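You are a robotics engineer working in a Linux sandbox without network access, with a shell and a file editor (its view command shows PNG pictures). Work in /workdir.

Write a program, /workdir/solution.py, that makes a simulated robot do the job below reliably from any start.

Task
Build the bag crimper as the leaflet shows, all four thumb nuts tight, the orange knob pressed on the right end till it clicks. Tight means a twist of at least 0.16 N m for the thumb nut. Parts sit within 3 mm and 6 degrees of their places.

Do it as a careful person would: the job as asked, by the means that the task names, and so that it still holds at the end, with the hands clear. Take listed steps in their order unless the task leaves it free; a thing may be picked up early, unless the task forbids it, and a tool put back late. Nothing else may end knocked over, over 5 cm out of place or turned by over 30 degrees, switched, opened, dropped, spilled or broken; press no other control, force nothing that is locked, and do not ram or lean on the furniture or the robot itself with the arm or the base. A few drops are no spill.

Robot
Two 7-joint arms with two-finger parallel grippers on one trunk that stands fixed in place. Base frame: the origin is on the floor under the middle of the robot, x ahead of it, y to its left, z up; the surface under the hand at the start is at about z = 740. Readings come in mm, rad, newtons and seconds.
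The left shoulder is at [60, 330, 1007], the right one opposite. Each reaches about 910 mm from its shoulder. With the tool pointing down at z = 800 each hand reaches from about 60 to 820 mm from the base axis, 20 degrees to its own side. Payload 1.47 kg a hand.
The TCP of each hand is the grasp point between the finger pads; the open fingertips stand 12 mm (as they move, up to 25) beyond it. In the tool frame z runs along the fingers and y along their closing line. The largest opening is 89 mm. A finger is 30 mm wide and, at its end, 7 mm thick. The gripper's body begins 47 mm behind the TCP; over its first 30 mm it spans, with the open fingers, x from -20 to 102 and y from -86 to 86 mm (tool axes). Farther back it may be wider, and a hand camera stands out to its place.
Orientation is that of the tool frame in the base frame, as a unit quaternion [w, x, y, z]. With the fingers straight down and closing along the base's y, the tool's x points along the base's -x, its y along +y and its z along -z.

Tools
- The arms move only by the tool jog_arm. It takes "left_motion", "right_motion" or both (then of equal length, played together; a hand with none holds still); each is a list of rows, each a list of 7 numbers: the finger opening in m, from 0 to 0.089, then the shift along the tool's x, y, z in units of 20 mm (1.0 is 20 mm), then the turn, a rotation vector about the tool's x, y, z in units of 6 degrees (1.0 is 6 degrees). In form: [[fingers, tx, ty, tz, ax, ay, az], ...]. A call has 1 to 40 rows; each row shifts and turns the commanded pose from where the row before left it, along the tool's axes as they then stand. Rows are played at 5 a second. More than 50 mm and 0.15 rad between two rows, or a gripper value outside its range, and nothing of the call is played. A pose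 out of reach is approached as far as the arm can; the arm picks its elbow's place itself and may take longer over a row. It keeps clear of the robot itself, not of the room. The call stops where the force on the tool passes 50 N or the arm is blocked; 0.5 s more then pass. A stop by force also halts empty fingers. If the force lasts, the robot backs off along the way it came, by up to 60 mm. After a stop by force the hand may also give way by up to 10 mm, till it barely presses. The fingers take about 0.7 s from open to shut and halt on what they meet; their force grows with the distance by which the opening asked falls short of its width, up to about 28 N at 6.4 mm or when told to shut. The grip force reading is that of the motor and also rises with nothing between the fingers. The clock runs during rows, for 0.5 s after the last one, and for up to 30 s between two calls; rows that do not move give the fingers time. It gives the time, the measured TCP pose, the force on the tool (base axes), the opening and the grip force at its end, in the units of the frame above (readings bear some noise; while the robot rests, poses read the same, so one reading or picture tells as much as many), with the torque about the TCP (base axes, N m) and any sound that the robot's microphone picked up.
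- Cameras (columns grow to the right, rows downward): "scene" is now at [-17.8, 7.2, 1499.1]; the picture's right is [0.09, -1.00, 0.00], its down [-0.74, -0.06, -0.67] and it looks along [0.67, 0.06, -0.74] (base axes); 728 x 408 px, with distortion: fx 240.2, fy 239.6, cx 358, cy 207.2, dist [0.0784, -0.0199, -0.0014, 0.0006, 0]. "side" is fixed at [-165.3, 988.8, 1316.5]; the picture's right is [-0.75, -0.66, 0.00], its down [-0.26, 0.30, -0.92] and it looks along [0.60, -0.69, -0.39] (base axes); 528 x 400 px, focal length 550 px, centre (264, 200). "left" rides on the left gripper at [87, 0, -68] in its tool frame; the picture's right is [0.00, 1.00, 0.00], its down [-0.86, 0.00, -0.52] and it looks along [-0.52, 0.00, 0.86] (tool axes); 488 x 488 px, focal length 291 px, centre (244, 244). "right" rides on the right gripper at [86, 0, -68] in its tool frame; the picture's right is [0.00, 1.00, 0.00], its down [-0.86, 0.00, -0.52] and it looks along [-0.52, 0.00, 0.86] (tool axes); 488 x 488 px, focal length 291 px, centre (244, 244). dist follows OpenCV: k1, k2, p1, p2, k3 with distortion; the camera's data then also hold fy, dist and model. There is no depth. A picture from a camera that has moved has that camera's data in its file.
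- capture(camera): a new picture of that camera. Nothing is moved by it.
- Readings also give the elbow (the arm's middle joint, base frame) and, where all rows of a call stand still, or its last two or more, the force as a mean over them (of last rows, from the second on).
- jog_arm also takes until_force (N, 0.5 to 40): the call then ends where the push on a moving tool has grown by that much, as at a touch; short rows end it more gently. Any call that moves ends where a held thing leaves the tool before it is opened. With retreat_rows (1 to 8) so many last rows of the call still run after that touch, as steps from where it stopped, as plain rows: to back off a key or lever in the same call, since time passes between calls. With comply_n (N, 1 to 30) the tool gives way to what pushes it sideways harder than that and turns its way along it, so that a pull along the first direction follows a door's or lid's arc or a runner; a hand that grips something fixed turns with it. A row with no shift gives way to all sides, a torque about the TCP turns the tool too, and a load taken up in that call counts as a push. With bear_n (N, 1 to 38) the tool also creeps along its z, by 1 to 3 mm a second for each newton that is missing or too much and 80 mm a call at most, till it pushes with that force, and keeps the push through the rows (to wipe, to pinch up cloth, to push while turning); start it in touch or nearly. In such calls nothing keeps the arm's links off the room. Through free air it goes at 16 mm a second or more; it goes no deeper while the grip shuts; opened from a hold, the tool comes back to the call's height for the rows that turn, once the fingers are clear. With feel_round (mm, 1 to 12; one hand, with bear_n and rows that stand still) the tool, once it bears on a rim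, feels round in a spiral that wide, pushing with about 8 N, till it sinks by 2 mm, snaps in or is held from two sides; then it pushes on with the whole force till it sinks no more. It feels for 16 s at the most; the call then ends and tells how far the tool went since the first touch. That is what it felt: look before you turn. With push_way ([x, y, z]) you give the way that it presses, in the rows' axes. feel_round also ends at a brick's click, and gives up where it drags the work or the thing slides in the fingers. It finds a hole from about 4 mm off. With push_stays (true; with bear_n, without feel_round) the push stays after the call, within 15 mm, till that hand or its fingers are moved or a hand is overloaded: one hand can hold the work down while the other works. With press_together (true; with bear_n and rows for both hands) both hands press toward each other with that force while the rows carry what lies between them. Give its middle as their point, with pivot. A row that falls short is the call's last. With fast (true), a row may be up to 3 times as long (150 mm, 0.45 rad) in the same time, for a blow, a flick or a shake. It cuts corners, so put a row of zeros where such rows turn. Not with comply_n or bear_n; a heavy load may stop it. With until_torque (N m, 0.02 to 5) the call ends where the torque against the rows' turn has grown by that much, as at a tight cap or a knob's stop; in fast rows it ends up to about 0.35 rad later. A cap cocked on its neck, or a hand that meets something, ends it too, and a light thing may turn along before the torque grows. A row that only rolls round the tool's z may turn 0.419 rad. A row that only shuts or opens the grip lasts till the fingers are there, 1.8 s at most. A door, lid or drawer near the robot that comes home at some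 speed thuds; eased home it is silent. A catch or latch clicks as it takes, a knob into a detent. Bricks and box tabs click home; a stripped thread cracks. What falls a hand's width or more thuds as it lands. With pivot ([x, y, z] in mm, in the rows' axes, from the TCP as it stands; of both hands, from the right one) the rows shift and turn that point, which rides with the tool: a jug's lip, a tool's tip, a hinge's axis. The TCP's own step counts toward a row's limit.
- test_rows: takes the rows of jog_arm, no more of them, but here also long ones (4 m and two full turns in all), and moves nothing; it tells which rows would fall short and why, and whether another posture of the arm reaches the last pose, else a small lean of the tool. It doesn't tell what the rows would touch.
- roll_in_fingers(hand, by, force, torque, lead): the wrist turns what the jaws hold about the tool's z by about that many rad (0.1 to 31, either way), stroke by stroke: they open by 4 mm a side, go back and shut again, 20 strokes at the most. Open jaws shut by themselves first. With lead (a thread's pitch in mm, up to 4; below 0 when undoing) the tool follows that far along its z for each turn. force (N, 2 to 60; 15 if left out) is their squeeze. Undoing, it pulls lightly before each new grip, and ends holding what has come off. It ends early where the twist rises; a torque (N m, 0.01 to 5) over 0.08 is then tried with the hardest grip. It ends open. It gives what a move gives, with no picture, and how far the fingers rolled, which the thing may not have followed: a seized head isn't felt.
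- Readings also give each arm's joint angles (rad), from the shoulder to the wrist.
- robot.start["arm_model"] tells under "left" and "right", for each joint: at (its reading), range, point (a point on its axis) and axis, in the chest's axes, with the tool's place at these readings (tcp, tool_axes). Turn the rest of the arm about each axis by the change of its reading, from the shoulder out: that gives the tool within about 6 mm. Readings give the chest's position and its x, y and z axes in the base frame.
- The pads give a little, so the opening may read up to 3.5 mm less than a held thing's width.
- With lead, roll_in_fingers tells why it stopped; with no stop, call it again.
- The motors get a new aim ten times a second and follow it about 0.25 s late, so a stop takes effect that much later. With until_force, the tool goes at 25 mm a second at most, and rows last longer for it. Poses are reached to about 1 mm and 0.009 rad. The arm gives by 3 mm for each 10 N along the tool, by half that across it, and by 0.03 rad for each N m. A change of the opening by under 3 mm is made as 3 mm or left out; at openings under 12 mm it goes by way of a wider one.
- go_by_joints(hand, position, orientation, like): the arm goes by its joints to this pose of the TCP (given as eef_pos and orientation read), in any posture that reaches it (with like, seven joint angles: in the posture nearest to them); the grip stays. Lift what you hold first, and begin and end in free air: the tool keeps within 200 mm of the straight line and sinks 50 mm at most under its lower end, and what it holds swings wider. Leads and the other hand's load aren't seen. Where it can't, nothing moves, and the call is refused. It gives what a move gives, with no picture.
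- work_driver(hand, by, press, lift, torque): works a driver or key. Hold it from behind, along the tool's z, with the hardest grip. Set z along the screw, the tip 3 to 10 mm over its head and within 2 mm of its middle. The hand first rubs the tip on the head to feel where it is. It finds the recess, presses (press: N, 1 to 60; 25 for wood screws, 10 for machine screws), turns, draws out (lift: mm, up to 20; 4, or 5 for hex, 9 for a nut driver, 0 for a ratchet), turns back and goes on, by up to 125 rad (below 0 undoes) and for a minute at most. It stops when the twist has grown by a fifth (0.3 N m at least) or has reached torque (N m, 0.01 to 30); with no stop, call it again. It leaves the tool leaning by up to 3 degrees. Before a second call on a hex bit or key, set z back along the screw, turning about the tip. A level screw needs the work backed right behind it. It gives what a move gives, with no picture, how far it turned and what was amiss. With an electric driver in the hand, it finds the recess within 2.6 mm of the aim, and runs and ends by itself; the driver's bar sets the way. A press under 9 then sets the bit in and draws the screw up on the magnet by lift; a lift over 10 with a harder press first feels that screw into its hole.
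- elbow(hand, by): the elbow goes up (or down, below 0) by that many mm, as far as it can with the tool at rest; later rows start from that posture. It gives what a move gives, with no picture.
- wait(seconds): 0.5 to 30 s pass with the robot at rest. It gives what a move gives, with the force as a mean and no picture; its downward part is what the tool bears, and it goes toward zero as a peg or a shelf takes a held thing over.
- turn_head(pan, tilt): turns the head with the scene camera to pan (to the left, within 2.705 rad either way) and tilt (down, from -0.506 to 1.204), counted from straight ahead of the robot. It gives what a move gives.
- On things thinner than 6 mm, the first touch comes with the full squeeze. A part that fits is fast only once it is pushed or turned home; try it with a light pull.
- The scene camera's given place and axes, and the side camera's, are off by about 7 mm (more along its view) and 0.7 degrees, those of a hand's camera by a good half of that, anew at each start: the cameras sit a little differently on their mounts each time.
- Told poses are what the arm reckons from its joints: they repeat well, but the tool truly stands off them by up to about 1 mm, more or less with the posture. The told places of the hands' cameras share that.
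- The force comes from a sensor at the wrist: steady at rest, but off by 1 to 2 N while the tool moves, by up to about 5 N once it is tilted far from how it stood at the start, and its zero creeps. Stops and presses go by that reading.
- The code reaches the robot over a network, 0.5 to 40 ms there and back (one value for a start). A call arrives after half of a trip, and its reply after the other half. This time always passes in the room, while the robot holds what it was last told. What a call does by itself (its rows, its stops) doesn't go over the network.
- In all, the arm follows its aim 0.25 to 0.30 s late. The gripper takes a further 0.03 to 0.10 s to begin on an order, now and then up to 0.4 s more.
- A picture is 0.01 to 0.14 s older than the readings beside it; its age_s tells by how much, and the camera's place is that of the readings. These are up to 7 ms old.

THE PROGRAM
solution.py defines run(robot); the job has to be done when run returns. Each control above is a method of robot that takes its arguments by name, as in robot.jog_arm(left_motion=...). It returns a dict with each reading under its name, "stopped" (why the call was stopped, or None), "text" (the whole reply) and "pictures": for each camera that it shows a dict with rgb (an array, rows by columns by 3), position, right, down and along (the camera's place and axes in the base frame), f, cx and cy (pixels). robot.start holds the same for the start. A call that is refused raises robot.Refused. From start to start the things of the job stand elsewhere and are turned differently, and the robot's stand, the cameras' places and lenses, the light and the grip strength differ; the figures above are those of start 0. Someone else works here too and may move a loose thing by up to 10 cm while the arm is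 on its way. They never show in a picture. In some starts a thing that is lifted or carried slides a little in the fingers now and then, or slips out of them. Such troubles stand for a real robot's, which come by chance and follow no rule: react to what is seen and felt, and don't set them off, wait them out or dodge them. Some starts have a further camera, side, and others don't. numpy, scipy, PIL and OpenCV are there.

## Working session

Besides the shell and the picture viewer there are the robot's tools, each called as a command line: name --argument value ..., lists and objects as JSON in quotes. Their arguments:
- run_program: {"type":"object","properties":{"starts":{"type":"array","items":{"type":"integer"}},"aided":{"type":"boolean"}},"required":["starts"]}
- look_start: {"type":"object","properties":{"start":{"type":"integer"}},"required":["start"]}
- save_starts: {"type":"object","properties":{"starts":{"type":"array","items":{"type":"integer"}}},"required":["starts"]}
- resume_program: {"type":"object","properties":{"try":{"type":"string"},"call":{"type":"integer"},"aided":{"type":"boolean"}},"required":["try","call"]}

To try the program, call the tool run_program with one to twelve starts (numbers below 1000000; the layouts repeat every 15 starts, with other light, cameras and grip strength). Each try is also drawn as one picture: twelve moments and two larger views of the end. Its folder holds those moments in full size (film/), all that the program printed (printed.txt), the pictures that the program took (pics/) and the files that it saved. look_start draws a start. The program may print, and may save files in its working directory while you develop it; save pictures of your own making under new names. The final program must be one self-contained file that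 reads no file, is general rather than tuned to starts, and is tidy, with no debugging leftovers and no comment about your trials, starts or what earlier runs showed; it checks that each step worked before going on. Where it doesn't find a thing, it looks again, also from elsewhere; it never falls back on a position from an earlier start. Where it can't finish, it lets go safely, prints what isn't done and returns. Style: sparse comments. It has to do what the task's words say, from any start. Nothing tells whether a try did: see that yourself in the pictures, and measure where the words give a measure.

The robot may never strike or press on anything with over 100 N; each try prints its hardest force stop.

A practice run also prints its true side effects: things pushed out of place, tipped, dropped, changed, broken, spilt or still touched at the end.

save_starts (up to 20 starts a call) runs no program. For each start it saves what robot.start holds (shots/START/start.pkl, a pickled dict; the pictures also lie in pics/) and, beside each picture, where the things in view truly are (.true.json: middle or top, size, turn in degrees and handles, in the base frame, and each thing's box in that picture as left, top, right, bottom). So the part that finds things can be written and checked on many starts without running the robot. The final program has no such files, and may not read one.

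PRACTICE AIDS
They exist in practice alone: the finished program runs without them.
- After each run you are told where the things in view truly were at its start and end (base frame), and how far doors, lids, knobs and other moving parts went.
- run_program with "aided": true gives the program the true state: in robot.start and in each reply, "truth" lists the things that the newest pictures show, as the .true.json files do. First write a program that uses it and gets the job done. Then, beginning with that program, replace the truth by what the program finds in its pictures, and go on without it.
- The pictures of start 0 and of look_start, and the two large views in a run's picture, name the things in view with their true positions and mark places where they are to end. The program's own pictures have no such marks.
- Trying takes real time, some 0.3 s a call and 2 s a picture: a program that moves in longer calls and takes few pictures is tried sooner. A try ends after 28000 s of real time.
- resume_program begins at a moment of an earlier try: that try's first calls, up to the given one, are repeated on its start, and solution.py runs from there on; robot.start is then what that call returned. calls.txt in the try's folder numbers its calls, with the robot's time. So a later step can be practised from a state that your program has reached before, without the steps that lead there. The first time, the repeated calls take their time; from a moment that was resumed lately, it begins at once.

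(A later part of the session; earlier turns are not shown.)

```bash
cd /workdir && wc -l src/*.py && cat build.py && cat src/s1_geom.py
```

```text
  313 src/s1_geom.py
  318 src/s2_vision.py
  139 src/s3_arm.py
  154 src/s4_plan.py
  743 src/s5_job.py
 1667 total
import glob, sys, re
def source(dev=True, resume=None, extra=None):
    s = ''.join(open(f).read() for f in sorted(glob.glob('/workdir/src/s*.py')))
    if not dev:
        return ''.join(l for l in s.splitlines(True) if not l.rstrip().endswith('#DEV'))
    if extra: s += open(extra).read()
    return s + f'\nRESUME = {resume!r}\n' + open('/workdir/dev/hook.py').read()
if __name__ == '__main__':
    a = sys.argv[1:]
    extra = next((x for x in a if x.endswith('.py')), None); a = [x for x in a if x != extra]
    s = source(False) if a == ['final'] else source(True, ('/workdir/runs/' + a[0], int(a[1])) if a else None, extra)
    compile(s, 'solution.py', 'exec'); open('/workdir/solution.py', 'w').write(s); print(len(s.splitlines()), 'lines')
"""Builds the bag crimper from its leaflet. Lengths are in mm, poses are 4x4 matrices in the base frame."""
import copy
import itertools
from collections import Counter, namedtuple

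import cv2
import numpy as np
from scipy.spatial.transform import Rotation

inv, norm = np.linalg.inv, np.linalg.norm
TABLE, FAR = 740.0, 1000


class Trouble(Exception):
    """A step went wrong and may be tried again."""


class Refusal(Trouble):
    """The robot would not carry out a call."""


# ---------------------------------------------------------------- geometry

def frame(p=(0, 0, 0), R=None):
    T = np.eye(4)
    T[:3, 3] = p
    if R is not None:
        T[:3, :3] = R
    return T


def shift(x=0, y=0, z=0):
    return frame((x, y, z))


def turn(axis, degrees):
    return frame(R=cv2.Rodrigues(np.radians(degrees) * np.eye(3)['xyz'.index(axis)])[0])


def nudge(x):
    return frame(x[:3], cv2.Rodrigues(np.radians(np.asarray(x[3:], float)))[0])


def apply(T, points):
    return np.asarray(points) @ T[:3, :3].T + T[:3, 3]


def rotation_between(A, B):
    return np.degrees(Rotation.from_matrix(B[:3, :3] @ A[:3, :3].T).as_rotvec())


def azimuth(way):
    return np.degrees(np.arctan2(way[1], way[0]))


def heading(T):
    return azimuth(T[:3, 0])


def wrap(degrees, period=360):
    return (degrees + period / 2) % period - period / 2


def spread(half, step):
    n = max(1, round(2 * half / step))
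    return ((np.arange(n) + 0.5) / n * 2 - 1) * half


class Solid:
    """A box, or a cylinder along `axis`; with `cut` it is a hole.

    `fillet` rounds a box's upright edges or a cylinder's rims."""

    def __init__(self, centre, size, axis=None, cut=False, fillet=0):
        self.centre, self.half = np.array(centre, float), np.array(size, float) / 2
        self.axis, self.cut, self.fillet = axis, cut, fillet
        self.corners = self.centre + self.half * np.array(list(itertools.product((-1, 1), repeat=3)))
        if axis is None:
            self.lines = self._box_edges()
        else:
            self.across = [(axis + 1) % 3, (axis + 2) % 3]
            self.radius = self.half[self.across[0]]
            self.lines = self._rims(0 if fillet else max(20, round(self.radius * 3)))
            self.corners = self._rims(16)[0]
            if cut:
                self.lines = self._with_sides(np.arange(4) * np.pi / 2)

    def _box_edges(self):
        points, tangents = [], []
        for a in range(2 if self.fillet else 3):
            along = np.outer(spread(self.half[a] - self.fillet - 1, 2 + self.half[a] / 30), np.eye(3)[a])
            for corner in self.corners[self.corners[:, a] < self.centre[a]]:
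                points.append(corner + self.half[a] * np.eye(3)[a] + along)
                tangents.append(np.tile(np.eye(3)[a], (len(along), 1)))
        return np.vstack(points), np.vstack(tangents)

    def _rims(self, n):
        t = np.linspace(0, 2 * np.pi, n, endpoint=False)
        ring, axes = np.c_[np.cos(t), np.sin(t)], np.eye(3)[self.across]
        end = self.half[self.axis] * np.eye(3)[self.axis]
        points = self.centre + self.radius * ring @ axes
        return np.vstack([points - end, points + end]), np.tile(ring[:, ::-1] * (-1, 1) @ axes, (2, 1))

    def _with_sides(self, angles):
        axis = np.eye(3)[self.axis]
        along = np.outer(spread(self.half[self.axis] - 1, 2 + min(self.half[self.axis] / 30, 1)), axis)
        sides = self.centre + self.radius * np.c_[np.cos(angles), np.sin(angles)] @ np.eye(3)[self.across]
        return (np.vstack([self.lines[0], *(sides[:, None] + along)]),
                np.vstack([self.lines[1], np.tile(axis, (len(angles) * len(along), 1))]))

    def edges(self, eye):
        if self.axis is None or self.cut:
            return self.lines
        d = (eye - self.centre)[self.across]
        return self._with_sides(np.arctan2(d[1], d[0]) + np.array([-1, 1]) * np.arccos(min(1, self.radius / norm(d))))

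    def distance(self, points):
        d = np.abs(points - self.centre)
        if self.axis is None:
            d = d - self.half
        else:
            d = np.c_[d[:, self.axis] - self.half[self.axis], norm(d[:, self.across], axis=1) - self.radius]
        return norm(np.maximum(d, 0), axis=1) + np.minimum(d.max(1), 0)

    def hides(self, points, eye, margin):
        start, way = points - self.centre, eye - points + 1e-7
        a, b = (-self.half - margin - start) / way, (self.half + margin - start) / way
        enter, leave = np.minimum(a, b).max(1), np.maximum(a, b).min(1)
        if self.axis is not None:
            start, way = start[:, self.across], way[:, self.across]
            a, b = (way * way).sum(1), (way * start).sum(1)
            root = np.sqrt(np.maximum(b * b - a * ((start * start).sum(1) - (self.radius + margin) ** 2), 0))
            enter, leave = np.maximum(enter, (-b - root) / a), np.minimum(leave, (root - b) / a)
        return (enter < leave) & (leave > 0) & (enter < 1)

    def skin(self, step):
        grids = [np.linspace(-1, 1, int(np.ceil(2 * h / step)) + 1) for h in self.half]
        points = np.stack(np.meshgrid(*grids), -1).reshape(-1, 3)
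        points = points[np.abs(points).max(1) == 1]
        if self.axis is not None:
            points[:, self.across] /= np.maximum(norm(points[:, self.across], axis=1), 1)[:, None]
        return self.centre + points * self.half


def box(x, y, z, at=(0, 0, 0), fillet=0):
    return Solid(at, (x, y, z), fillet=fillet)


def drum(diameter, length, at=(0, 0, 0), axis=2, cut=False, fillet=0):
    size = [diameter] * 3
    size[axis] = length
    return Solid(at, size, axis, cut, fillet)


def span(x0, x1, y0, y1, z0, z1):
    return box(x1 - x0, abs(y1 - y0), z1 - z0, ((x0 + x1) / 2, (y0 + y1) / 2, (z0 + z1) / 2))


class Shape:
    def __init__(self, solids):
        self.solids = solids
        self.body = [s for s in solids if not s.cut]
        self.corners = np.vstack([s.corners for s in self.body])
        self.reach = norm(self.corners, axis=1).max()

    def distance(self, points):
        return np.min([s.distance(points) for s in self.body], 0)

    def hides(self, points, eye, margin):
        return np.any([s.hides(points, eye, margin) for s in self.body], 0)

    def outline(self, eye):
        """Points and tangents of the edges that an eye at this place sees."""
        points, tangents = [], []
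        for solid in self.solids:
            P, T = solid.edges(eye)
            keep = np.abs(self.distance(P)) < 0.1 if solid.cut else np.ones(len(P), bool)
            for other in self.solids:
                if other is not solid and (other.cut or not solid.cut):
                    keep &= other.distance(P) > 0.1
            points.append(P[keep])
            tangents.append(T[keep])
        points, tangents = np.vstack(points), np.vstack(tangents)
        seen = ~self.hides(points, eye, -0.15)
        return points[seen], tangents[seen]


# ---------------------------------------------------------------- the kit

UPRIGHT, FLIPPED, ON_SIDE, ON_END = np.eye(4), turn('x', 180), turn('x', 90), turn('y', 90)
HALF_TURNS = [np.eye(4), turn('z', 180)]
ROW_Y, PLATE_TOP, STUD_TOP, PIN_TOP = 22, 18, 140, 30
STUDS = [(x, ROW_Y + y) for x in (-85, 85) for y in (28, -28)]


class Kind(Shape):
    """A sort of part: its shape, the ways it can lie on the table, and the turns that leave it unchanged."""

    def __init__(self, name, colour, count, solids, rests=(UPRIGHT,), alike=HALF_TURNS, spin=None):
        super().__init__(solids)
        self.name, self.colour, self.count, self.alike, self.spin = name, colour, count, alike, spin
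        self.rests = [shift(z=-min(0, apply(R, self.corners)[:, 2].min())) @ R for R in rests]
        self.lies = list(self.rests)
        self.skin = np.vstack([s.skin(6) for s in self.body])
        self.half = self.body[0].half

    def headings(self, rest, step):
        """The turns about the vertical that give different poses of a part lying this way."""
        if self.spin is not None and abs(rest[2, self.spin]) > 0.9:
            return [0]
        halved = any(np.allclose(turn('z', 180) @ rest, rest @ A, atol=0.01) for A in self.alike)
        return np.arange(0, 180 if halved else 360, step)


class Thing:
    def __init__(self, kind, pose, width=None):
        self.kind, self.pose, self.width = kind, pose, width

    @property
    def at(self):
        return self.pose[:3, 3]

    def distance(self, points):
        return self.kind.distance(apply(inv(self.pose), points))

    def hides(self, points, eye, margin):
        back = inv(self.pose)
        return self.kind.hides(apply(back, points), apply(back, eye), margin)


def bearing(height, grooves):
    return ([box(76, 18, height)] + [drum(9.2, height, (x, 0, 0), cut=True) for x in (-28, 28)]
            + [drum(11, 18, (0, 0, side * height / 2), axis=1, cut=True) for side in grooves])


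def roller(long_end):
    return [drum(29.5, 145, axis=0, fillet=2), drum(26, 147.6, axis=0), drum(9, long_end + 98, ((long_end - 98) / 2, 0, 0), axis=0)]


ANY_REST = (UPRIGHT, ON_SIDE, ON_END, FLIPPED)
ANY_WAY = HALF_TURNS + [FLIPPED, turn('y', 180)]
BASE = Kind('base', 'teal', 1, [box(219.5, 149.5, 15.3, (0, 0, 10.35), fillet=10)]
            + [drum(7.8, STUD_TOP - 18.5, (x, y, STUD_TOP / 2 + 8.75)) for x, y in STUDS]
            + [drum(6, PIN_TOP - 18, (x, -22, PIN_TOP / 2 + 9)) for x in (-45, 45)], alike=[UPRIGHT])
LOWER = Kind('lower bearing', 'black', 2, bearing(30, [1]), ANY_REST)
DOUBLE = Kind('double bearing', 'gold', 2, bearing(30, [1, -1]), (UPRIGHT, ON_SIDE, ON_END), ANY_WAY)
COVER = Kind('bearing cover', 'blue', 2, bearing(18, [-1]), ANY_REST)
DRIVE = Kind('long axle roller', 'steel', 1, roller(122), alike=[UPRIGHT], spin=0)
PINK = Kind('pink roller', 'pink', 1, roller(98), spin=0)
FEED = Kind('feed block', 'wood', 1, [box(140, 40, 44, fillet=4)]
            + [drum(7.2, 14, (x, 0, -15), cut=True) for x in (-45, 45)], (UPRIGHT, ON_END, ON_SIDE, FLIPPED))
SLEEVE = Kind('spring sleeve', 'red', 4, [drum(17.7, 19.5), drum(9.8, 19.5, cut=True)], (UPRIGHT, ON_SIDE),
              [UPRIGHT, FLIPPED], spin=2)
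BRIDGE = Kind('bridge', 'teal', 1, [box(170, 28, 14)] + [box(24, 80, 14, (x, 0, 0), fillet=9) for x in (-85, 85)]
              + [drum(9.2, 14, (x, y - ROW_Y, 0), cut=True) for x, y in STUDS], alike=ANY_WAY)
NUT = Kind('thumb nut', 'steel', 4, [drum(27, 11), drum(13.2, 5, (0, 0, -8)), drum(9, 16, (0, 0, -2.5), cut=True)],
           (UPRIGHT, ON_SIDE, FLIPPED), [UPRIGHT], spin=2)
KNOB = Kind('knob', 'orange', 1, [drum(40.4, 23.5), drum(9, 14, (0, 0, -4.75), cut=True)], (UPRIGHT, ON_SIDE, FLIPPED),
            [UPRIGHT], spin=2)
ROLLERS = [PINK, DRIVE]
for kind in ROLLERS:
    kind.lies.insert(0, shift(z=24))
LONG_END = Shape([drum(9, 20, (112, 0, 0), axis=0)])
KINDS = [BRIDGE, PINK, DRIVE, FEED, KNOB, DOUBLE, COVER, LOWER, SLEEVE, NUT]


class Assembly(Kind):
    """The base as it looks with the parts in these slots on it."""

    def __init__(self, slots):
        super().__init__('base', 'teal', 1, BASE.solids, alike=[UPRIGHT])
        self.parts = [Thing(BASE, UPRIGHT)] + [Thing(slot.kind, slot.pose) for slot in slots]
        self.skin = BASE.body[0].skin(6)
        for part in self.parts[1:]:
            self.skin = self.skin[part.distance(self.skin) > 12]

    def outline(self, eye):
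        points, tangents = [], []
        for part in self.parts:
            P, T = part.kind.outline(apply(inv(part.pose), eye))
            points.append(apply(part.pose, P))
            tangents.append(T @ part.pose[:3, :3].T)
        points, tangents = np.vstack(points), np.vstack(tangents)
        seen = ~np.any([part.hides(points, eye, -0.15) for part in self.parts], 0)
        return points[seen], tangents[seen]


# ---------------------------------------------------------------- the hand

OPEN = 89
DOWN = turn('y', 180)
MOUNT = shift(86.4, 0, -68.2) @ turn('y', -31.09) @ turn('z', 90)
PALM = [span(-27, 27, -50, 50, -77, -47), span(-32, 32, -50, 50, -110, -77), span(-38, 38, -48, 48, -150, -110),
        span(-42, 42, -42, 42, -260, -150), span(-58, -30, -17, 17, -120, -79)]
CAMERA = [span(74, 108, -15, 15, -100, -64), span(35, 80, -6, 6, -125, -88)]
HANDS = {}


def fingertip(opening):
    return np.sqrt(55 ** 2 - (opening / 2 - 9) ** 2) - 30


def hand_shape(opening):
    """What hides things from the hand's camera, and the points of the whole hand for clearance checks."""
    opening = round(opening)
    if opening not in HANDS:
        y, z = opening / 2, fingertip(opening)
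        fingers = [span(-x, x, side * y0, side * y1, z - z0, z - z1) for side in (-1, 1) for x, y0, y1, z0, z1 in (
            (15.5, y, y + 7, 10, 0), (15.5, y, y + 12.5, 40, 10), (15.5, y, y + 20, 52, 40),
            (15.5, y, y + 32, 66, 46), (9, y + 10, min(y + 53, 87), 85, 58))]
        skin = [s.skin(6) for s in fingers] + [s.skin(9) for s in PALM[:1] + CAMERA] + [s.skin(14) for s in PALM[1:]]
        HANDS[opening] = Shape(fingers + PALM[:1]), np.vstack(skin)
    return HANDS[opening]
```

```bash
cd /workdir && cat src/s3_arm.py
```

```text
# ---------------------------------------------------------------- an arm

ROLL = 2.75


class Arm:
    """`pose` is where the tool was measured, `aim` where it was sent, `load` the held part in the tool's frame."""

    def __init__(self, robot, name):
        self.robot, self.name, self.side = robot, name, 1 if name == 'left' else -1
        model = robot.start['arm_model'][name]
        chest = frame(robot.start['chest position'], np.transpose(robot.start['chest axes']))
        self.zero, self.limits = np.array(model['at']), np.transpose(model['range']) + [[0.12], [-0.12]]
        self.limits[0, 3] = 0.45
        self.points, self.axes = apply(chest, model['point']), np.array(model['axis']) @ chest[:3, :3].T
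        self.tcp = chest @ frame(model['tcp'], Rotation.from_matrix(np.transpose(model['tool_axes'])).as_matrix())
        self.shoulder = self.points[1]
        self.mount, self.bias, self.load, self.asked = MOUNT, np.zeros(3), None, OPEN
        self.busy = self.clicked = False
        self.read(robot.start)

    def forward(self, q):
        T, points, axes = np.eye(4), [], []
        for point, axis, angle in zip(self.points, self.axes, q - self.zero):
            points.append(T[:3, :3] @ point + T[:3, 3])
            axes.append(T[:3, :3] @ axis)
            R = cv2.Rodrigues(axis * angle)[0]
            T = T @ frame(point - R @ point, R)
        return T @ self.tcp, np.array(points), np.array(axes)

    def solve(self, pose):
        """Joint angles for a pose of the tool with the elbow up, or None."""
        if norm(apply(pose, (0, 0, -217)) - self.shoulder) > 735:
            return None
        d, (low, high) = pose[:3, 3] - self.shoulder, self.limits
        for wrist in (0, 1.2, -1.2):
            q = np.array([-self.side * np.arctan2(d[1], d[0]), 0.2, 0, 1.3, wrist, 1.1, 0])
            tool, _, axes = self.forward(q)
            M = tool[:3, :3].T @ pose[:3, :3]
            q[6] = np.arctan2(M[1, 0] - M[0, 1], M[0, 0] + M[1, 1]) * np.sign(axes[6] @ tool[:3, 2])
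            for i in range(45):
                tool, points, axes = self.forward(q)
                error = np.r_[(pose - tool)[:3, 3] / 250, np.radians(rotation_between(tool, pose))]
                if i > 20 and norm(error) < 0.002:
                    return q
                J = np.c_[np.cross(axes, tool[:3, 3] - points) / 250, axes].T
                ease = 0.5 * (np.clip(q, low + 0.3, high - 0.3) - q) - 0.15 * q * (0, 0, 1, 0, 0.3, 0, 0)
                ease *= i < 20
                step = ease + J.T @ np.linalg.solve(J @ J.T + 1e-3 * np.eye(6), error - J @ ease)
                q = np.clip(q + step / max(1, np.abs(step).max() / 0.35), low, high)
            if norm(error) > 0.3:
                break
        return None

    def links(self, q):
        joints = self.forward(q)[1]
        return np.vstack([np.linspace(joints[3], joints[5], 8), joints[6]])

    def read(self, reply):
        def reading(what):
            return np.array(reply[f'{self.name}_{what}'], float)
        self.pose = frame(reading('eef_pos') + self.bias, Rotation.from_quat(np.roll(reading('orientation'), -1)).as_matrix())
        self.q, self.opening = reading('joint angles'), float(reading('opening'))
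        self.aim, self.force, self.twist = self.pose, reading('contact_force'), reading('torque')[2]
        self.clicked |= any(sound in str(reply.get('heard')) for sound in ('snap', 'click'))
        self.torque, self.text, self.heard = reading('torque'), reply['text'], reply.get('heard', '')  #DEV

    def call(self, tool, **arguments):
        try:
            reply = getattr(self.robot, tool)(**arguments)
        except self.robot.Refused as why:
            raise Refusal(f'{tool} was refused: {why}') from None
        self.read(reply)
        stopped = reply['stopped']
        if self.load and ('left the tool' in (stopped or '') or self.opening < self.load.width - 6):
            name, self.load = self.load.kind.name, None
            print('   SLIP', tool, self.pose[:3, 3].round(), self.opening, stopped)  #DEV
            raise Trouble(f'the {name} slipped out')
        return stopped

    def play(self, rows, **options):
        return self.call('jog_arm', **{f'{self.name}_motion': np.array(rows, float).tolist()}, **options)

    def still(self, n):
        return [[self.asked / 1000, 0, 0, 0, 0, 0, 0]] * n

    def rows(self, start, target, step):
        way, spin = (target - start)[:3, 3], start[:3, :3].T @ rotation_between(start, target)
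        n = int(max(norm(way) / step, norm(spin) / 6)) + 1
        return [[self.asked / 1000, *(way @ (start @ nudge([0, 0, 0, *spin * i / n]))[:3, :3] / n / 20), *spin / n / 6]
                for i in range(n)]

    def move(self, target, step=25, opening=None, via=None, **options):
        """Moves straight to a pose by so many mm a row, after going slowly to `via`. Tells why it stopped short."""
        self.asked = self.asked if opening is None else opening
        rows = [] if via is None else self.rows(self.aim, via, min(step, 8))
        rows += self.rows(self.aim if via is None else via, target, step)
        for i in range(0, len(rows), 40):
            stopped = self.play(rows[i:i + 40], **options)
            if stopped:
                print('   stop', stopped[:70], self.force, (target - self.pose)[:3, 3].round(1))  #DEV
                return stopped
        self.aim = target
        return None

    def adjusted(self, target):
        """The aim that makes up for the amount by which the tool stands off its present one."""
        return target @ inv(self.pose) @ self.aim

    def grip(self, opening):
        aim, self.asked = self.aim, opening
        if not self.play(self.still(1)):
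            self.aim = aim

    def roll_left(self):
        """How far the wrist can still roll clockwise, as seen along the fingers."""
        return ROLL - self.q[6] * np.sign(self.forward(self.q)[2][6] @ self.pose[:3, 2])

    def rolls(self, angle, step, lead=0):
        n = int(abs(angle) / step) + 1
        return [[self.asked / 1000, 0, 0, lead * angle / (2 * np.pi) / n / 20, 0, 0, np.degrees(angle) / n / 6]] * n

    def swing(self, pose, q):
        x, y, z, w = Rotation.from_matrix(pose[:3, :3]).as_quat().tolist()
        stopped = self.call('go_by_joints', hand=self.name, position=(pose[:3, 3] - self.bias).tolist(),
                            orientation=[w, x, y, z], like=q.tolist())
        if stopped:
            raise Trouble(f'the {self.name} arm was stopped: {stopped}')
        self.aim = pose

    def look(self):
        view = View(self.robot.capture(camera=self.name)['pictures'][self.name], max(self.opening, 10), self.mount)
        self.bias = self.bias + 0.3 * (view.tool - self.pose)[:3, 3]
        self.pose = view.tool
        if self.load:
            view.hiders.append(Thing(self.load.kind, view.tool @ self.load.pose))
        return view
```

```bash
cd /workdir && cat src/s4_plan.py
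```

```text
# ---------------------------------------------------------------- places and grips

class Slot:
    """A part's place on the base. It slides in by `depth` and may be let go up to `drop` short of it.

    The hand may be tilted by `tilt` and had best be wound back by `wind`; the part goes in leaning by `lean`."""

    def __init__(self, kind, x, y, z, turned=UPRIGHT, depth=None, drop=0, tilt=0, lean=0, wind=0):
        self.kind, self.pose, self.tilt, self.wind = kind, shift(x, y, z) @ turned, tilt, wind
        self.depth = STUD_TOP - z + kind.rests[0][2, 3] if depth is None else depth
        foot = self.pose @ shift(z=2 - kind.half[2])
        self.drops = range(6 if lean else 0, drop + 1, 2)
        self.held = foot @ turn('x', lean) @ inv(foot) @ self.pose

    def holds(self, pose):
        """Whether a part with this pose on the base is home."""
        axes = [0, 1, 2] if self.kind.spin is None else [self.kind.spin]
        aligned = any(((self.pose @ A)[:3, axes] * pose[:3, axes]).sum(0).min() > 0.996 for A in self.kind.alike)
        return aligned and (np.abs((pose - self.pose)[:3, 3]) < (2, 2, 3)).all()

    def __str__(self):
        return f'{self.kind.name} at {self.pose[0, 3]:.0f}, {self.pose[1, 3]:.0f}'


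def bearings(kind, z, drop):
    return [Slot(kind, x, ROW_Y, z, turn('z', 90), drop=drop) for x in (-85, 85)]


SLOTS = [*bearings(LOWER, 33, 50), Slot(DRIVE, 0, ROW_Y, 47, depth=15, tilt=16),
         *bearings(DOUBLE, 63, 20), Slot(PINK, 0, ROW_Y, 77, depth=15, tilt=16),
         *bearings(COVER, 87, 16), Slot(FEED, 0, -22, 40, depth=12, drop=8, tilt=9, lean=9),
         *[Slot(SLEEVE, x, y, 106, drop=8) for x, y in STUDS], Slot(BRIDGE, 0, ROW_Y, 123, drop=4),
         *[Slot(NUT, x, y, 140.5, wind=75) for x, y in STUDS], Slot(KNOB, 119.75, ROW_Y, 47, ON_END, depth=14, tilt=61)]
HANDOVER = np.array([340, 0, TABLE])
RACK = Shape([span(-62, 62, -55, 55, 0, 7)] + [span(x - 9, x + 9, -55, 55, 0, 21) for x in (-53, 53)])
CRUISE = TABLE + STUD_TOP + 45
PAD = 10
PITCH, TIGHT = 1.25, 0.21


def pointing(yaw, tilt=0):
    """The tool turned down with its camera towards `yaw`; `tilt` leans the fingers that way too."""
    return turn('z', yaw + 180) @ turn('y', tilt) @ DOWN


def viewpoint(x, y, z, yaw, tilt):
    return shift(x, y, z) @ pointing(yaw, tilt) @ frame(-MOUNT[:3, 3])


def slant(tool):
    return np.degrees(np.arccos(np.clip(-tool[2, 2], -1, 1)))


def pinch(point, yaw, tilt, width, floor):
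    """The tool's pose with the pads on a point, as near their middle as the floor allows."""
    corner = np.array([-15.5 * np.sign(tilt), 0, fingertip(width)])
    inward = np.array([0, 0, fingertip(width) - PAD]) - corner
    R = pointing(yaw, tilt)
    share = min(1, (point[2] - floor - 3) / (R[2, :3] @ inward))
    return frame(point) @ R @ frame(-corner - share * inward)


def grips(thing):
    """Ways to take a part as it lies: cost, pose of the tool and width between the pads."""
    kind, pose = thing.kind, thing.pose
    floor = apply(pose, kind.corners)[:, 2].min()
    level = [i for i in range(3) if abs(pose[2, i]) < 0.6]
    for solid in kind.body if kind is BRIDGE else kind.body[:1]:
        standing = solid.axis is not None and solid.axis not in level
        if standing:
            sides = [(yaw, solid.centre, 2 * solid.radius) for yaw in range(0, 360, 15)]
        else:
            sides = [(azimuth(pose[:3, along]) + flip, solid.centre + offset * np.eye(3)[along], 2 * solid.half[across])
                     for along, across in itertools.permutations(level, 2) if solid.half[across] < 40
                     for offset in (0, -10, 10, -20, 20, -32, 32) if abs(offset) <= max(0, solid.half[along] - 8)
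                     for flip in (0, 180)]
        for yaw, centre, width in sides:
            point = apply(pose, centre)
            if solid.axis is None or standing:
                point[2] = max(point[2], apply(pose, solid.corners)[:, 2].max() - PAD)
            for tilt in (0, 15, -15, 30, -30, 45, -45, 60):
                cost = abs(tilt) / 15 + norm(centre) / 6 + 3 * (width > 60)
                yield cost, pinch(point, yaw, tilt, width, floor), width


def symmetries(kind):
    spins = [np.eye(4)] if kind.spin is None else [turn('xyz'[kind.spin], a) for a in range(0, 360, 15)]
    return [A @ S for A in kind.alike for S in spins]


def landings(load):
    """The rests that a held part can be let go in, best first: rank, drop and the tool's pose over the floor."""
    for rank, rest in enumerate(load.kind.rests):
        tool = min((rest @ A @ inv(load.pose) for A in symmetries(load.kind)), key=slant)
        drop = max(0, 2 - apply(tool, hand_shape(load.width)[1])[:, 2].min())
        if slant(tool) < 68 and abs(tool[2, 1]) < 0.17 and drop < 11:
            yield rank, drop, shift(z=drop) @ tool


def raised(tool, opening, load=None):
    """The pose above this one from which the arm may swing over everything."""
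    points = hand_shape(opening)[1] if load is None else np.vstack([hand_shape(opening)[1], apply(load.pose, load.kind.corners)])
    return shift(z=max(0, CRUISE - apply(tool, points)[:, 2].min())) @ tool


def awkwardness(arm, tool, wind=0):
    way = tool[:3, 3] - arm.shoulder
    return abs(wrap(heading(tool) - azimuth(way) - wind)) / 120 + norm(way[:2]) / 300


class Take:
    """A way for an arm to pick a part up."""

    def __init__(self, arm, thing, cost, tool, width):
        self.arm, self.thing, self.tool, self.width = arm, thing, tool, width
        self.cost = cost + awkwardness(arm, tool)
        self.load = Thing(thing.kind, inv(tool) @ thing.pose, width)


def turned(points, angles):
    c, s = np.cos(angles), np.sin(angles)
    return np.stack([c * points[..., 0] - s * points[..., 1], s * points[..., 0] + c * points[..., 1]], -1)


def drag(states, studs, ways):
    """The course (x, y, angle) that the base takes when a stud is pulled along a straight way."""
    course, step = [], ways / 8
    for _ in range(8):
        arm = turned(studs, states[:, 2])
        spin = (arm[:, 0] * step[:, 1] - arm[:, 1] * step[:, 0]) / (100 ** 2 + (arm ** 2).sum(1))
        states = states + np.c_[step - spin[:, None] * arm[:, ::-1] * (-1, 1), spin]
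        course.append(states)
    return np.stack(course, 1)


def off_bench(states, arms, slack=0):
    """How far the base is from where both hands reach its studs from above and the axle points sideways."""
    studs = states[:, None, :2] + turned(np.array(STUDS), states[:, 2:])
    far = np.max([norm(studs - arm.shoulder[:2], axis=2).max(1) for arm in arms], 0) - 660
    askew = np.abs(wrap(np.degrees(states[:, 2]) - 90, 180)) - 18
    return np.maximum(np.c_[far, 2 * askew, 430 - states[:, 0]] - slack, 0).sum(1)


def footprint(thing):
    points = apply(thing.pose, np.vstack([s.skin(14) for s in thing.kind.body]))
    return np.unique(np.round(points[points[:, 2] < TABLE + STUD_TOP, :2] / 6) * 6, axis=0)


def swept(course, points):
    """The distances of points on the table from the plate along a course of the base."""
    local = turned(points[None] - course[:, None, :2], -course[:, None, 2])
    return norm(np.maximum(np.abs(local) - BASE.half[:2], 0), axis=2)
```

```bash
cd /workdir && sed -n 1,380p src/s5_job.py
```

```text
# ---------------------------------------------------------------- the job

class Job:
    def __init__(self, robot):
        self.arms = [Arm(robot, 'left'), Arm(robot, 'right')]
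        self.loose, self.fixed, self.placed, self.base = [], [], {}, None
        self.course = np.zeros((0, 3))
        self.top = self.spots = self.slot = self.offered = None
        self.tumbled, self.stuck, self.ruled_out, self.base_lost = set(), Counter(), [], False

    # ---- keeping clear

    def things(self, without=None):
        return [t for t in (self.base, *self.fixed, *self.placed.values(), *self.loose) if t not in (None, without)]

    def room(self, points, enough, without=None):
        """Whether all these points are at least so far from everything on the table."""
        for thing in self.things(without):
            near = points[norm(points - thing.at, axis=1) < thing.kind.reach + enough]
            if len(near) and thing.distance(near).min() < enough:
                return False
        return True

    def hand_fits(self, tool, opening, gap, without=None):
        points = apply(tool, hand_shape(opening)[1])
        return points[:, 2].min() > TABLE + 2 and self.room(points, gap, without)

    def reaches(self, arm, tool, opening, load=None):
        """Whether the arm can take this pose and rise from it, with its links clear."""
        postures = (arm.solve(pose) for pose in (tool, raised(tool, opening, load)))
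        return all(q is not None and self.room(arm.links(q), 60) for q in postures)

    def home(self, arm):
        return frame(arm.shoulder + (270, arm.side * 130, 10)) @ pointing(0)

    def swing_is_clear(self, arm, start, end):
        points = hand_shape(max(arm.opening, 10))[1][::5]
        if arm.load:
            points = np.vstack([points, apply(arm.load.pose, arm.load.kind.skin[::3])])
        return all(self.room(apply(arm.forward(q)[0], points), 10) and self.room(arm.links(q), 55)
                   for q in np.linspace(start, end, 14)[1:-1])

    def park(self, arm):
        if not arm.busy and norm((arm.aim - self.home(arm))[:3, 3]) > 20:
            self.travel(arm, self.home(arm), alone=False)

    def travel(self, arm, tool, alone=True):
        if alone:
            self.park(self.other(arm))
        q = arm.solve(tool)
        if q is None:
            raise Trouble('a pose is out of reach')
        middle = frame(arm.shoulder + (400, -arm.side * 150, 30)) @ pointing(0)
        if not self.swing_is_clear(arm, arm.q, q):
            print('   via middle')  #DEV
            arm.swing(middle, arm.solve(middle))
        try:
            arm.swing(tool, q)
        except Refusal:
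            print('   swing refused')  #DEV
            arm.swing(middle, arm.solve(middle))
            arm.swing(tool, q)

    def other(self, arm):
        return self.arms[arm is self.arms[0]]

    def nearest(self, point):
        return min(self.arms, key=lambda arm: norm(point - arm.shoulder))

    def rise(self, arm):
        clear = shift(z=24) @ arm.aim
        top = raised(arm.aim, max(arm.opening, 10), arm.load)
        if top[2, 3] > clear[2, 3]:
            arm.move(top, via=clear)
        elif top[2, 3] > arm.aim[2, 3] + 3:
            arm.move(top, 8)

    # ---- finding things

    def sweep(self, arm, shifted=0):
        """Pictures of this arm's half of the table."""
        outer, inner = (370, 90) if arm.side > 0 else (-490, -200)
        if arm.asked != OPEN and not arm.load:
            arm.grip(OPEN)
        for x, y, tilt in ((400, outer, 28), (400, inner, 28), (640, inner, 40), (640, outer, 40)):
            self.travel(arm, viewpoint(x, y + shifted, 1110, shifted / 4, tilt))
            yield arm.look()

    def survey(self, shifted=0):
        return [view for arm in self.arms for view in self.sweep(arm, shifted)]

    def looks_at(self, point):
        """Close pictures of a point, from those of three sides that the nearer arm reaches."""
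        arm = self.nearest(point)
        for yaw in azimuth(point - arm.shoulder) + np.array([0, 60, -60]):
            cameras = (frame(point, (pointing(yaw, tilt) @ MOUNT)[:3, :3]) @ shift(z=-220) for tilt in (20, 45, 65))
            tools = (raised(camera @ inv(MOUNT), OPEN) for camera in cameras)
            tool = next((t for t in tools if self.hand_fits(t, OPEN, 15) and self.reaches(arm, t, OPEN)), None)
            if tool is not None:
                self.travel(arm, tool)
                arm.grip(OPEN)
                yield arm.look()

    def get_to_know(self):
        views = []
        for arm in self.arms:
            own = list(self.sweep(arm))
            arm.mount = calibrate(own)
            print('mount', (inv(MOUNT) @ arm.mount)[:3, 3].round(1), rotation_between(np.eye(4), inv(MOUNT) @ arm.mount).round(2))  #DEV
            for view in own:
                view.place(view.tool @ arm.mount)
            views += own
        self.map_table(views)
        self.find_base(views)
        self.find_leaflet()
        self.discover(views, ROLLERS)
        rollers = [self.candidates(kind)[0] for kind in ROLLERS]
        middle = (rollers[0].at + rollers[1].at) / 2
        self.fixed.append(Thing(RACK, frame((*middle[:2], TABLE)) @ turn('z', heading(rollers[0].pose))))
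        self.notice(views)

    def map_table(self, views):
        near, left, right = (table_edge(views, np.array([x, -100, TABLE]), way)
                             for x, way in ((400, (-1, 0, 0)), (560, (0, 1, 0)), (560, (0, -1, 0))))
        print('table', near, left, right)  #DEV
        grid = np.meshgrid(np.linspace(near[0], FAR, 40), np.linspace(right[1], left[1], 61), TABLE)
        grid = np.stack(grid, -1)[:, :, 0]
        self.top, inner = grid.reshape(-1, 3), grid[4:-4, 4:-4].reshape(-1, 3)
        reach = np.min([norm((inner - arm.shoulder)[:, :2], axis=1) for arm in self.arms], 0)
        self.spots = inner[(reach < 650) & (reach > 300) & (inner[:, 0] > 300)]

    def find_base(self, views=None):
        kind = Assembly(self.placed)
        for shifted in (0, 80, -80):
            views = views or self.survey(shifted)
            found = [t for view in views for t in detect(kind, [view], self.fixed, kind.rests, self.top, 1)]
            if found:
                self.set_base(best_of(fit(kind, t.pose, views, ON_TABLE, (6, 4, 3)) for t in found).pose)
                self.base_lost = False
                return
            views = None
        raise Trouble('the base was not found')

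    def set_base(self, pose):
        self.base = self.base or Thing(BASE, pose)
        self.base.pose = pose
        for slot, thing in self.placed.items():
            thing.pose = pose @ slot.pose

    def find_leaflet(self):
        arm = self.arms[1]
        for yaw in (0, 25, -25):
            views = []
            for dy, z in ((0, 1080), (50, 1130)):
                self.travel(arm, viewpoint(540, self.base.at[1] + dy, z, yaw, 62))
                views.append(arm.look())
            leaflet = find_leaflet(*views)
            if leaflet:
                self.fixed.append(leaflet)
                return

    def missing(self, kind):
        return kind.count - sum(t.kind is kind for t in self.things() + [arm.load for arm in self.arms if arm.load])

    def discover(self, views, kinds):
        for kind in kinds:
            if self.missing(kind) > 0:
                rests = kind.lies if kind in self.tumbled else kind.lies[:1]
                known = [t for t in self.things() if t.kind is not RACK or kind not in ROLLERS]
                self.loose += detect(kind, views, known, rests, self.top, self.missing(kind))
            if self.missing(kind) > 0 and kind in self.tumbled:
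                self.discover_on_base(views, kind)

    def discover_on_base(self, views, kind):
        if self.slot and self.slot.kind is kind and kind not in (NUT, KNOB):
            match = best_of(self.along_slot(self.slot, view) for view in views)
            if match.share > LIKELY:
                self.loose.append(Thing(kind, match.pose))
                return
        plate = apply(self.base.pose, BASE.body[0].corners * 1.3)
        others = self.things(self.base) + self.ruled_out
        self.loose += detect(kind, views, others, kind.rests, plate, self.missing(kind), TABLE + PLATE_TOP)

    def along_slot(self, slot, view):
        """The best match for a part that is in its slot or has stuck on the way there."""
        others, best = self.things(self.placed.get(slot)), NO_MATCH
        for height in np.arange(0, slot.depth + 4, 4):
            match = judge(slot.kind, self.base.pose @ shift(z=height) @ slot.pose, view, others, (1, 1, 3, 1, 1, 1))
            best = best_of([best, match])
            if height == 0 and match.share > SURE:
                break
        return best

    def notice(self, views, wanted=None):
        """Brings the list of loose parts up to date with new pictures. The wanted part must show in them."""
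        for thing in list(self.loose):
            kind, others = thing.kind, self.things(thing)
            skin = apply(thing.pose, kind.skin)
            showing = [view for view in views if thing is wanted or view.sees(skin, others).mean() > 0.7]
            match = best_of((refit if thing is wanted else judge)(kind, thing.pose, view, others) for view in showing)
            if thing is wanted and kind in self.tumbled:
                floor = skin[:, 2].min() if skin[:, 2].min() > TABLE + 12 else TABLE
                rival = locate(kind, views[0], views[0].project(thing.at), kind.rests, others, floor)
                if rival.weight > match.weight + 8 and norm(rival.pose[:3, 3] - thing.at) < 20:
                    match = rival
            if match.share > LIKELY - 0.05:
                thing.pose = long_end_ahead(match.pose, showing) if kind is DRIVE else match.pose
            elif thing is wanted or any(view.coloured(kind, thing.pose, others, 'table').mean() > 0.7 for view in showing):
                print('   lost', kind.name, thing.at.round(), round(match.share, 2))  #DEV
                self.loose.remove(thing)
        self.discover(views, KINDS)
        for view in views: SHOW(self, view)  #DEV

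    def search(self, kind, found):
        """Looks over the whole table, from other places each time, till found() holds."""
        for shifted in (0, 80, -80):
            if not found():
                self.notice(self.survey(shifted))
                if not found():
                    self.tumbled.add(kind)

    def candidates(self, kind):
        def lying():
            return [t for t in self.loose if t.kind is kind]
        self.search(kind, lying)
        if not lying():
            raise Trouble(f'no {kind.name} was found')
        return lying()

    # ---- taking and setting down

    def takes(self, things):
        """The ways to take any of these parts, best first."""
        return sorted((Take(arm, thing, *grip) for thing in things for grip in grips(thing) for arm in self.arms),
                      key=lambda take: take.cost)

    def possible(self, take):
        return self.opening_for(take.tool, take.width) and self.reaches(take.arm, take.tool, take.width, take.load)

    def take(self, take):
        """Picks a part up after a close look. Tells whether it was still there."""
        arm, thing = take.arm, take.thing
        self.travel(arm, raised(take.tool, take.width))
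        self.notice([arm.look()], thing)
        if thing not in self.loose:
            return False
        tool = thing.pose @ inv(take.load.pose)
        if norm(rotation_between(tool, take.tool)) > 20:
            return False
        opening = self.opening_for(tool, take.width)
        if opening is None:
            return False
        print(' take', arm.name, thing.kind.name, thing.at.round(), 'slant', round(slant(tool)), 'open', opening, 'load', take.load.at.round(1))  #DEV
        arm.move(shift(z=35) @ tool, opening=opening)
        if arm.move(tool, 5, until_force=8) and arm.pose[2, 3] > tool[2, 3] + 4:
            raise Trouble(f'the fingers met something at the {thing.kind.name}')
        arm.grip(0)
        if not take.width - 4 < arm.opening < take.width + 3:
            raise Trouble(f'the {thing.kind.name} is not between the pads')
        self.loose.remove(thing)
        arm.load = take.load
        self.rise(arm)
        return True

    def opening_for(self, tool, width):
        for margin, gap in ((12, 4), (7, 4), (4.5, 2.5)):
            opening = min(OPEN, width + 2 * margin)
            if self.hand_fits(tool, opening, gap):
                return opening
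        return None

    def check_load(self, arm):
        """Measures how the part sits in the fingers."""
        view, load = arm.look(), arm.load
        hider = view.hiders.pop()
        axes, view.finger_margin = view.tool @ frame(load.at), 0.4
        pose, share, _ = fit(load.kind, view.tool @ load.pose, [view], AS_TAKEN, (8, 5, 3, 2, 1.5), axes=axes)
        first = share  #DEV
        for dx, dz, pitch in itertools.product((0, -5, 5), (0, 5, 10), (0, -14, 14)):
            if share > SURE - 0.05:
                break
            guess = axes @ shift(dx, 0, dz) @ turn('y', pitch) @ inv(axes) @ view.tool @ load.pose
            slid = fit(load.kind, guess, [view], SLID, (9, 5, 3, 2, 1.5), axes=axes)
            if slid[1] > share + 0.1 and slid[2] > 25:
                pose, share, _ = slid
        if share > 0.55:
            change = inv(axes) @ pose @ inv(load.pose) @ frame(load.at)  #DEV
            print('   load', round(first, 2), round(share, 2), 'change', change[:3, 3].round(1), rotation_between(np.eye(4), change).round(1), 'open', arm.opening)  #DEV
            load.pose = inv(view.tool) @ pose
        else: print('   load not fitted', round(share, 2))  #DEV
        hider.pose, view.finger_margin = view.tool @ load.pose, 2.5
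        view.hiders.append(hider)
        SHOW(self, view)  #DEV
        return view

    def set_downs(self, arm, load, origin, without=None):
        """Poses of the tool that set a held part down on a free spot near `origin`, upright if it can be."""
        kind = load.kind
        origin = HANDOVER if kind is KNOB and not len(self.course) else origin
        spots = self.spots[np.argsort(norm(self.spots - origin, axis=1) + norm(self.spots - self.base.at, axis=1) / 2)]
        spots = (s for s in spots if swept(self.course, s[None, :2]).min(initial=999) > kind.reach + 30
                 and self.room(s[None] + (0, 0, 5), kind.reach + 22, without)
                 and self.base.distance(s[None] + (0, 0, 5))[0] > kind.reach + 50)
        spots = list(itertools.islice(spots, 0, 150, 3))
        for rank, _, tool in landings(load):
            for spot in spots:
                poses = [frame(spot) @ turn('z', yaw) @ tool for yaw in range(0, 360, 45)]
                for pose in sorted(poses, key=lambda pose: awkwardness(arm, pose))[:4]:
                    if (self.hand_fits(shift(z=2) @ pose, min(OPEN, load.width + 10), 4, without)
                            and self.reaches(arm, pose, load.width, load)):
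                        yield rank, pose

    def set_down(self, arm):
        self.check_load(arm)
        load = arm.load
        _, tool = next(self.set_downs(arm, load, arm.pose[:3, 3]), (None, None))
        if tool is None:
            raise Trouble(f'there is no place to set the {load.kind.name} down')
        print(' set down', load.kind.name, (tool @ load.pose)[:3, 3].round(), (tool @ load.pose)[2, :3].round(), 'slant', round(slant(tool)))  #DEV
        self.travel(arm, raised(tool, load.width, load))
        arm.move(shift(z=12) @ tool)
        arm.move(shift(z=-2) @ tool, 2, until_force=3)
        thing = Thing(load.kind, tool @ load.pose)
        thing.pose[2, 3] -= apply(thing.pose, load.kind.corners)[:, 2].min() - TABLE
        self.loose.append(thing)
        self.let_go(arm, 10)

    def let_go(self, arm, slack):
        opening, arm.load = min(OPEN, arm.opening + slack), None
        arm.grip(opening)
        self.rise(arm)

    def move_one(self, things):
        """Moves one of these parts to a free spot near the robot, turning it towards upright, if there is a way."""
        takes = [(rank, take.cost + drop / 2, take) for take in self.takes(things)
                 for rank, drop, _ in itertools.islice(landings(take.load), 1)]
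        for rank, _, take in sorted(takes, key=lambda t: t[:2]):
            if self.possible(take) and next(self.set_downs(take.arm, take.load, take.thing.at, take.thing), [None])[0] == rank:
                if self.take(take):
                    self.set_down(take.arm)
                return True
        return False

    def shift_aside(self, things):
        """Moves one of these parts; failing that, looks at one more closely or makes room round it."""
        if self.move_one(things):
            return
        thing = min(things, key=lambda t: self.stuck[t])
        self.stuck[thing] += 1
        print('   stuck', thing.kind.name, thing.at.round(), thing.pose[2, :3].round(), self.stuck[thing])  #DEV
        skin = apply(thing.pose, thing.kind.skin)
        views = list(itertools.islice(self.looks_at(thing.at), 2)) if self.stuck[thing] == 1 else []
        if views:
            self.notice(views, thing)
        elif not self.move_one([t for t in self.loose if t not in things and t.distance(skin).min() < 40]):
            if skin[:, 2].min() > TABLE + 12 and thing.kind not in ROLLERS:
                self.loose.remove(thing)
                self.ruled_out.append(thing)
            raise Trouble(f'the {thing.kind.name} cannot be reached')

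    # ---- bringing the base within reach

    def base_state(self):
        return np.array([[*self.base.at[:2], np.radians(heading(self.base.pose))]])

    def plan_pulls(self):
        """Two pulls that bring the base nearest to the bench: the first of them, and the parts in its way."""
        random, n = np.random.default_rng(0), 20000
        studs = np.array(STUDS, float)[random.integers(4, size=(2, n))]
        ways = turned(np.stack([random.uniform(15, 170, (2, n)), np.zeros((2, n))], -1), random.uniform(0, 7, (2, n)))
        ways[1, ::3] = 0
        first = drag(self.base_state().repeat(n, 0), studs[0], ways[0])
        courses = np.concatenate([first, drag(first[:, -1], studs[1], ways[1])], 1)
        cost = (5 * off_bench(courses[:, -1], self.arms) + 0.2 * norm(ways, axis=2).sum(0) + 20 * ways[1].any(1)
                + 0.2 * off_bench(first[:, -1], self.arms))
        things = [t for t in self.things(self.base) if t not in self.placed.values()]
        outlines = [footprint(t) for t in things]
        plans = []
```

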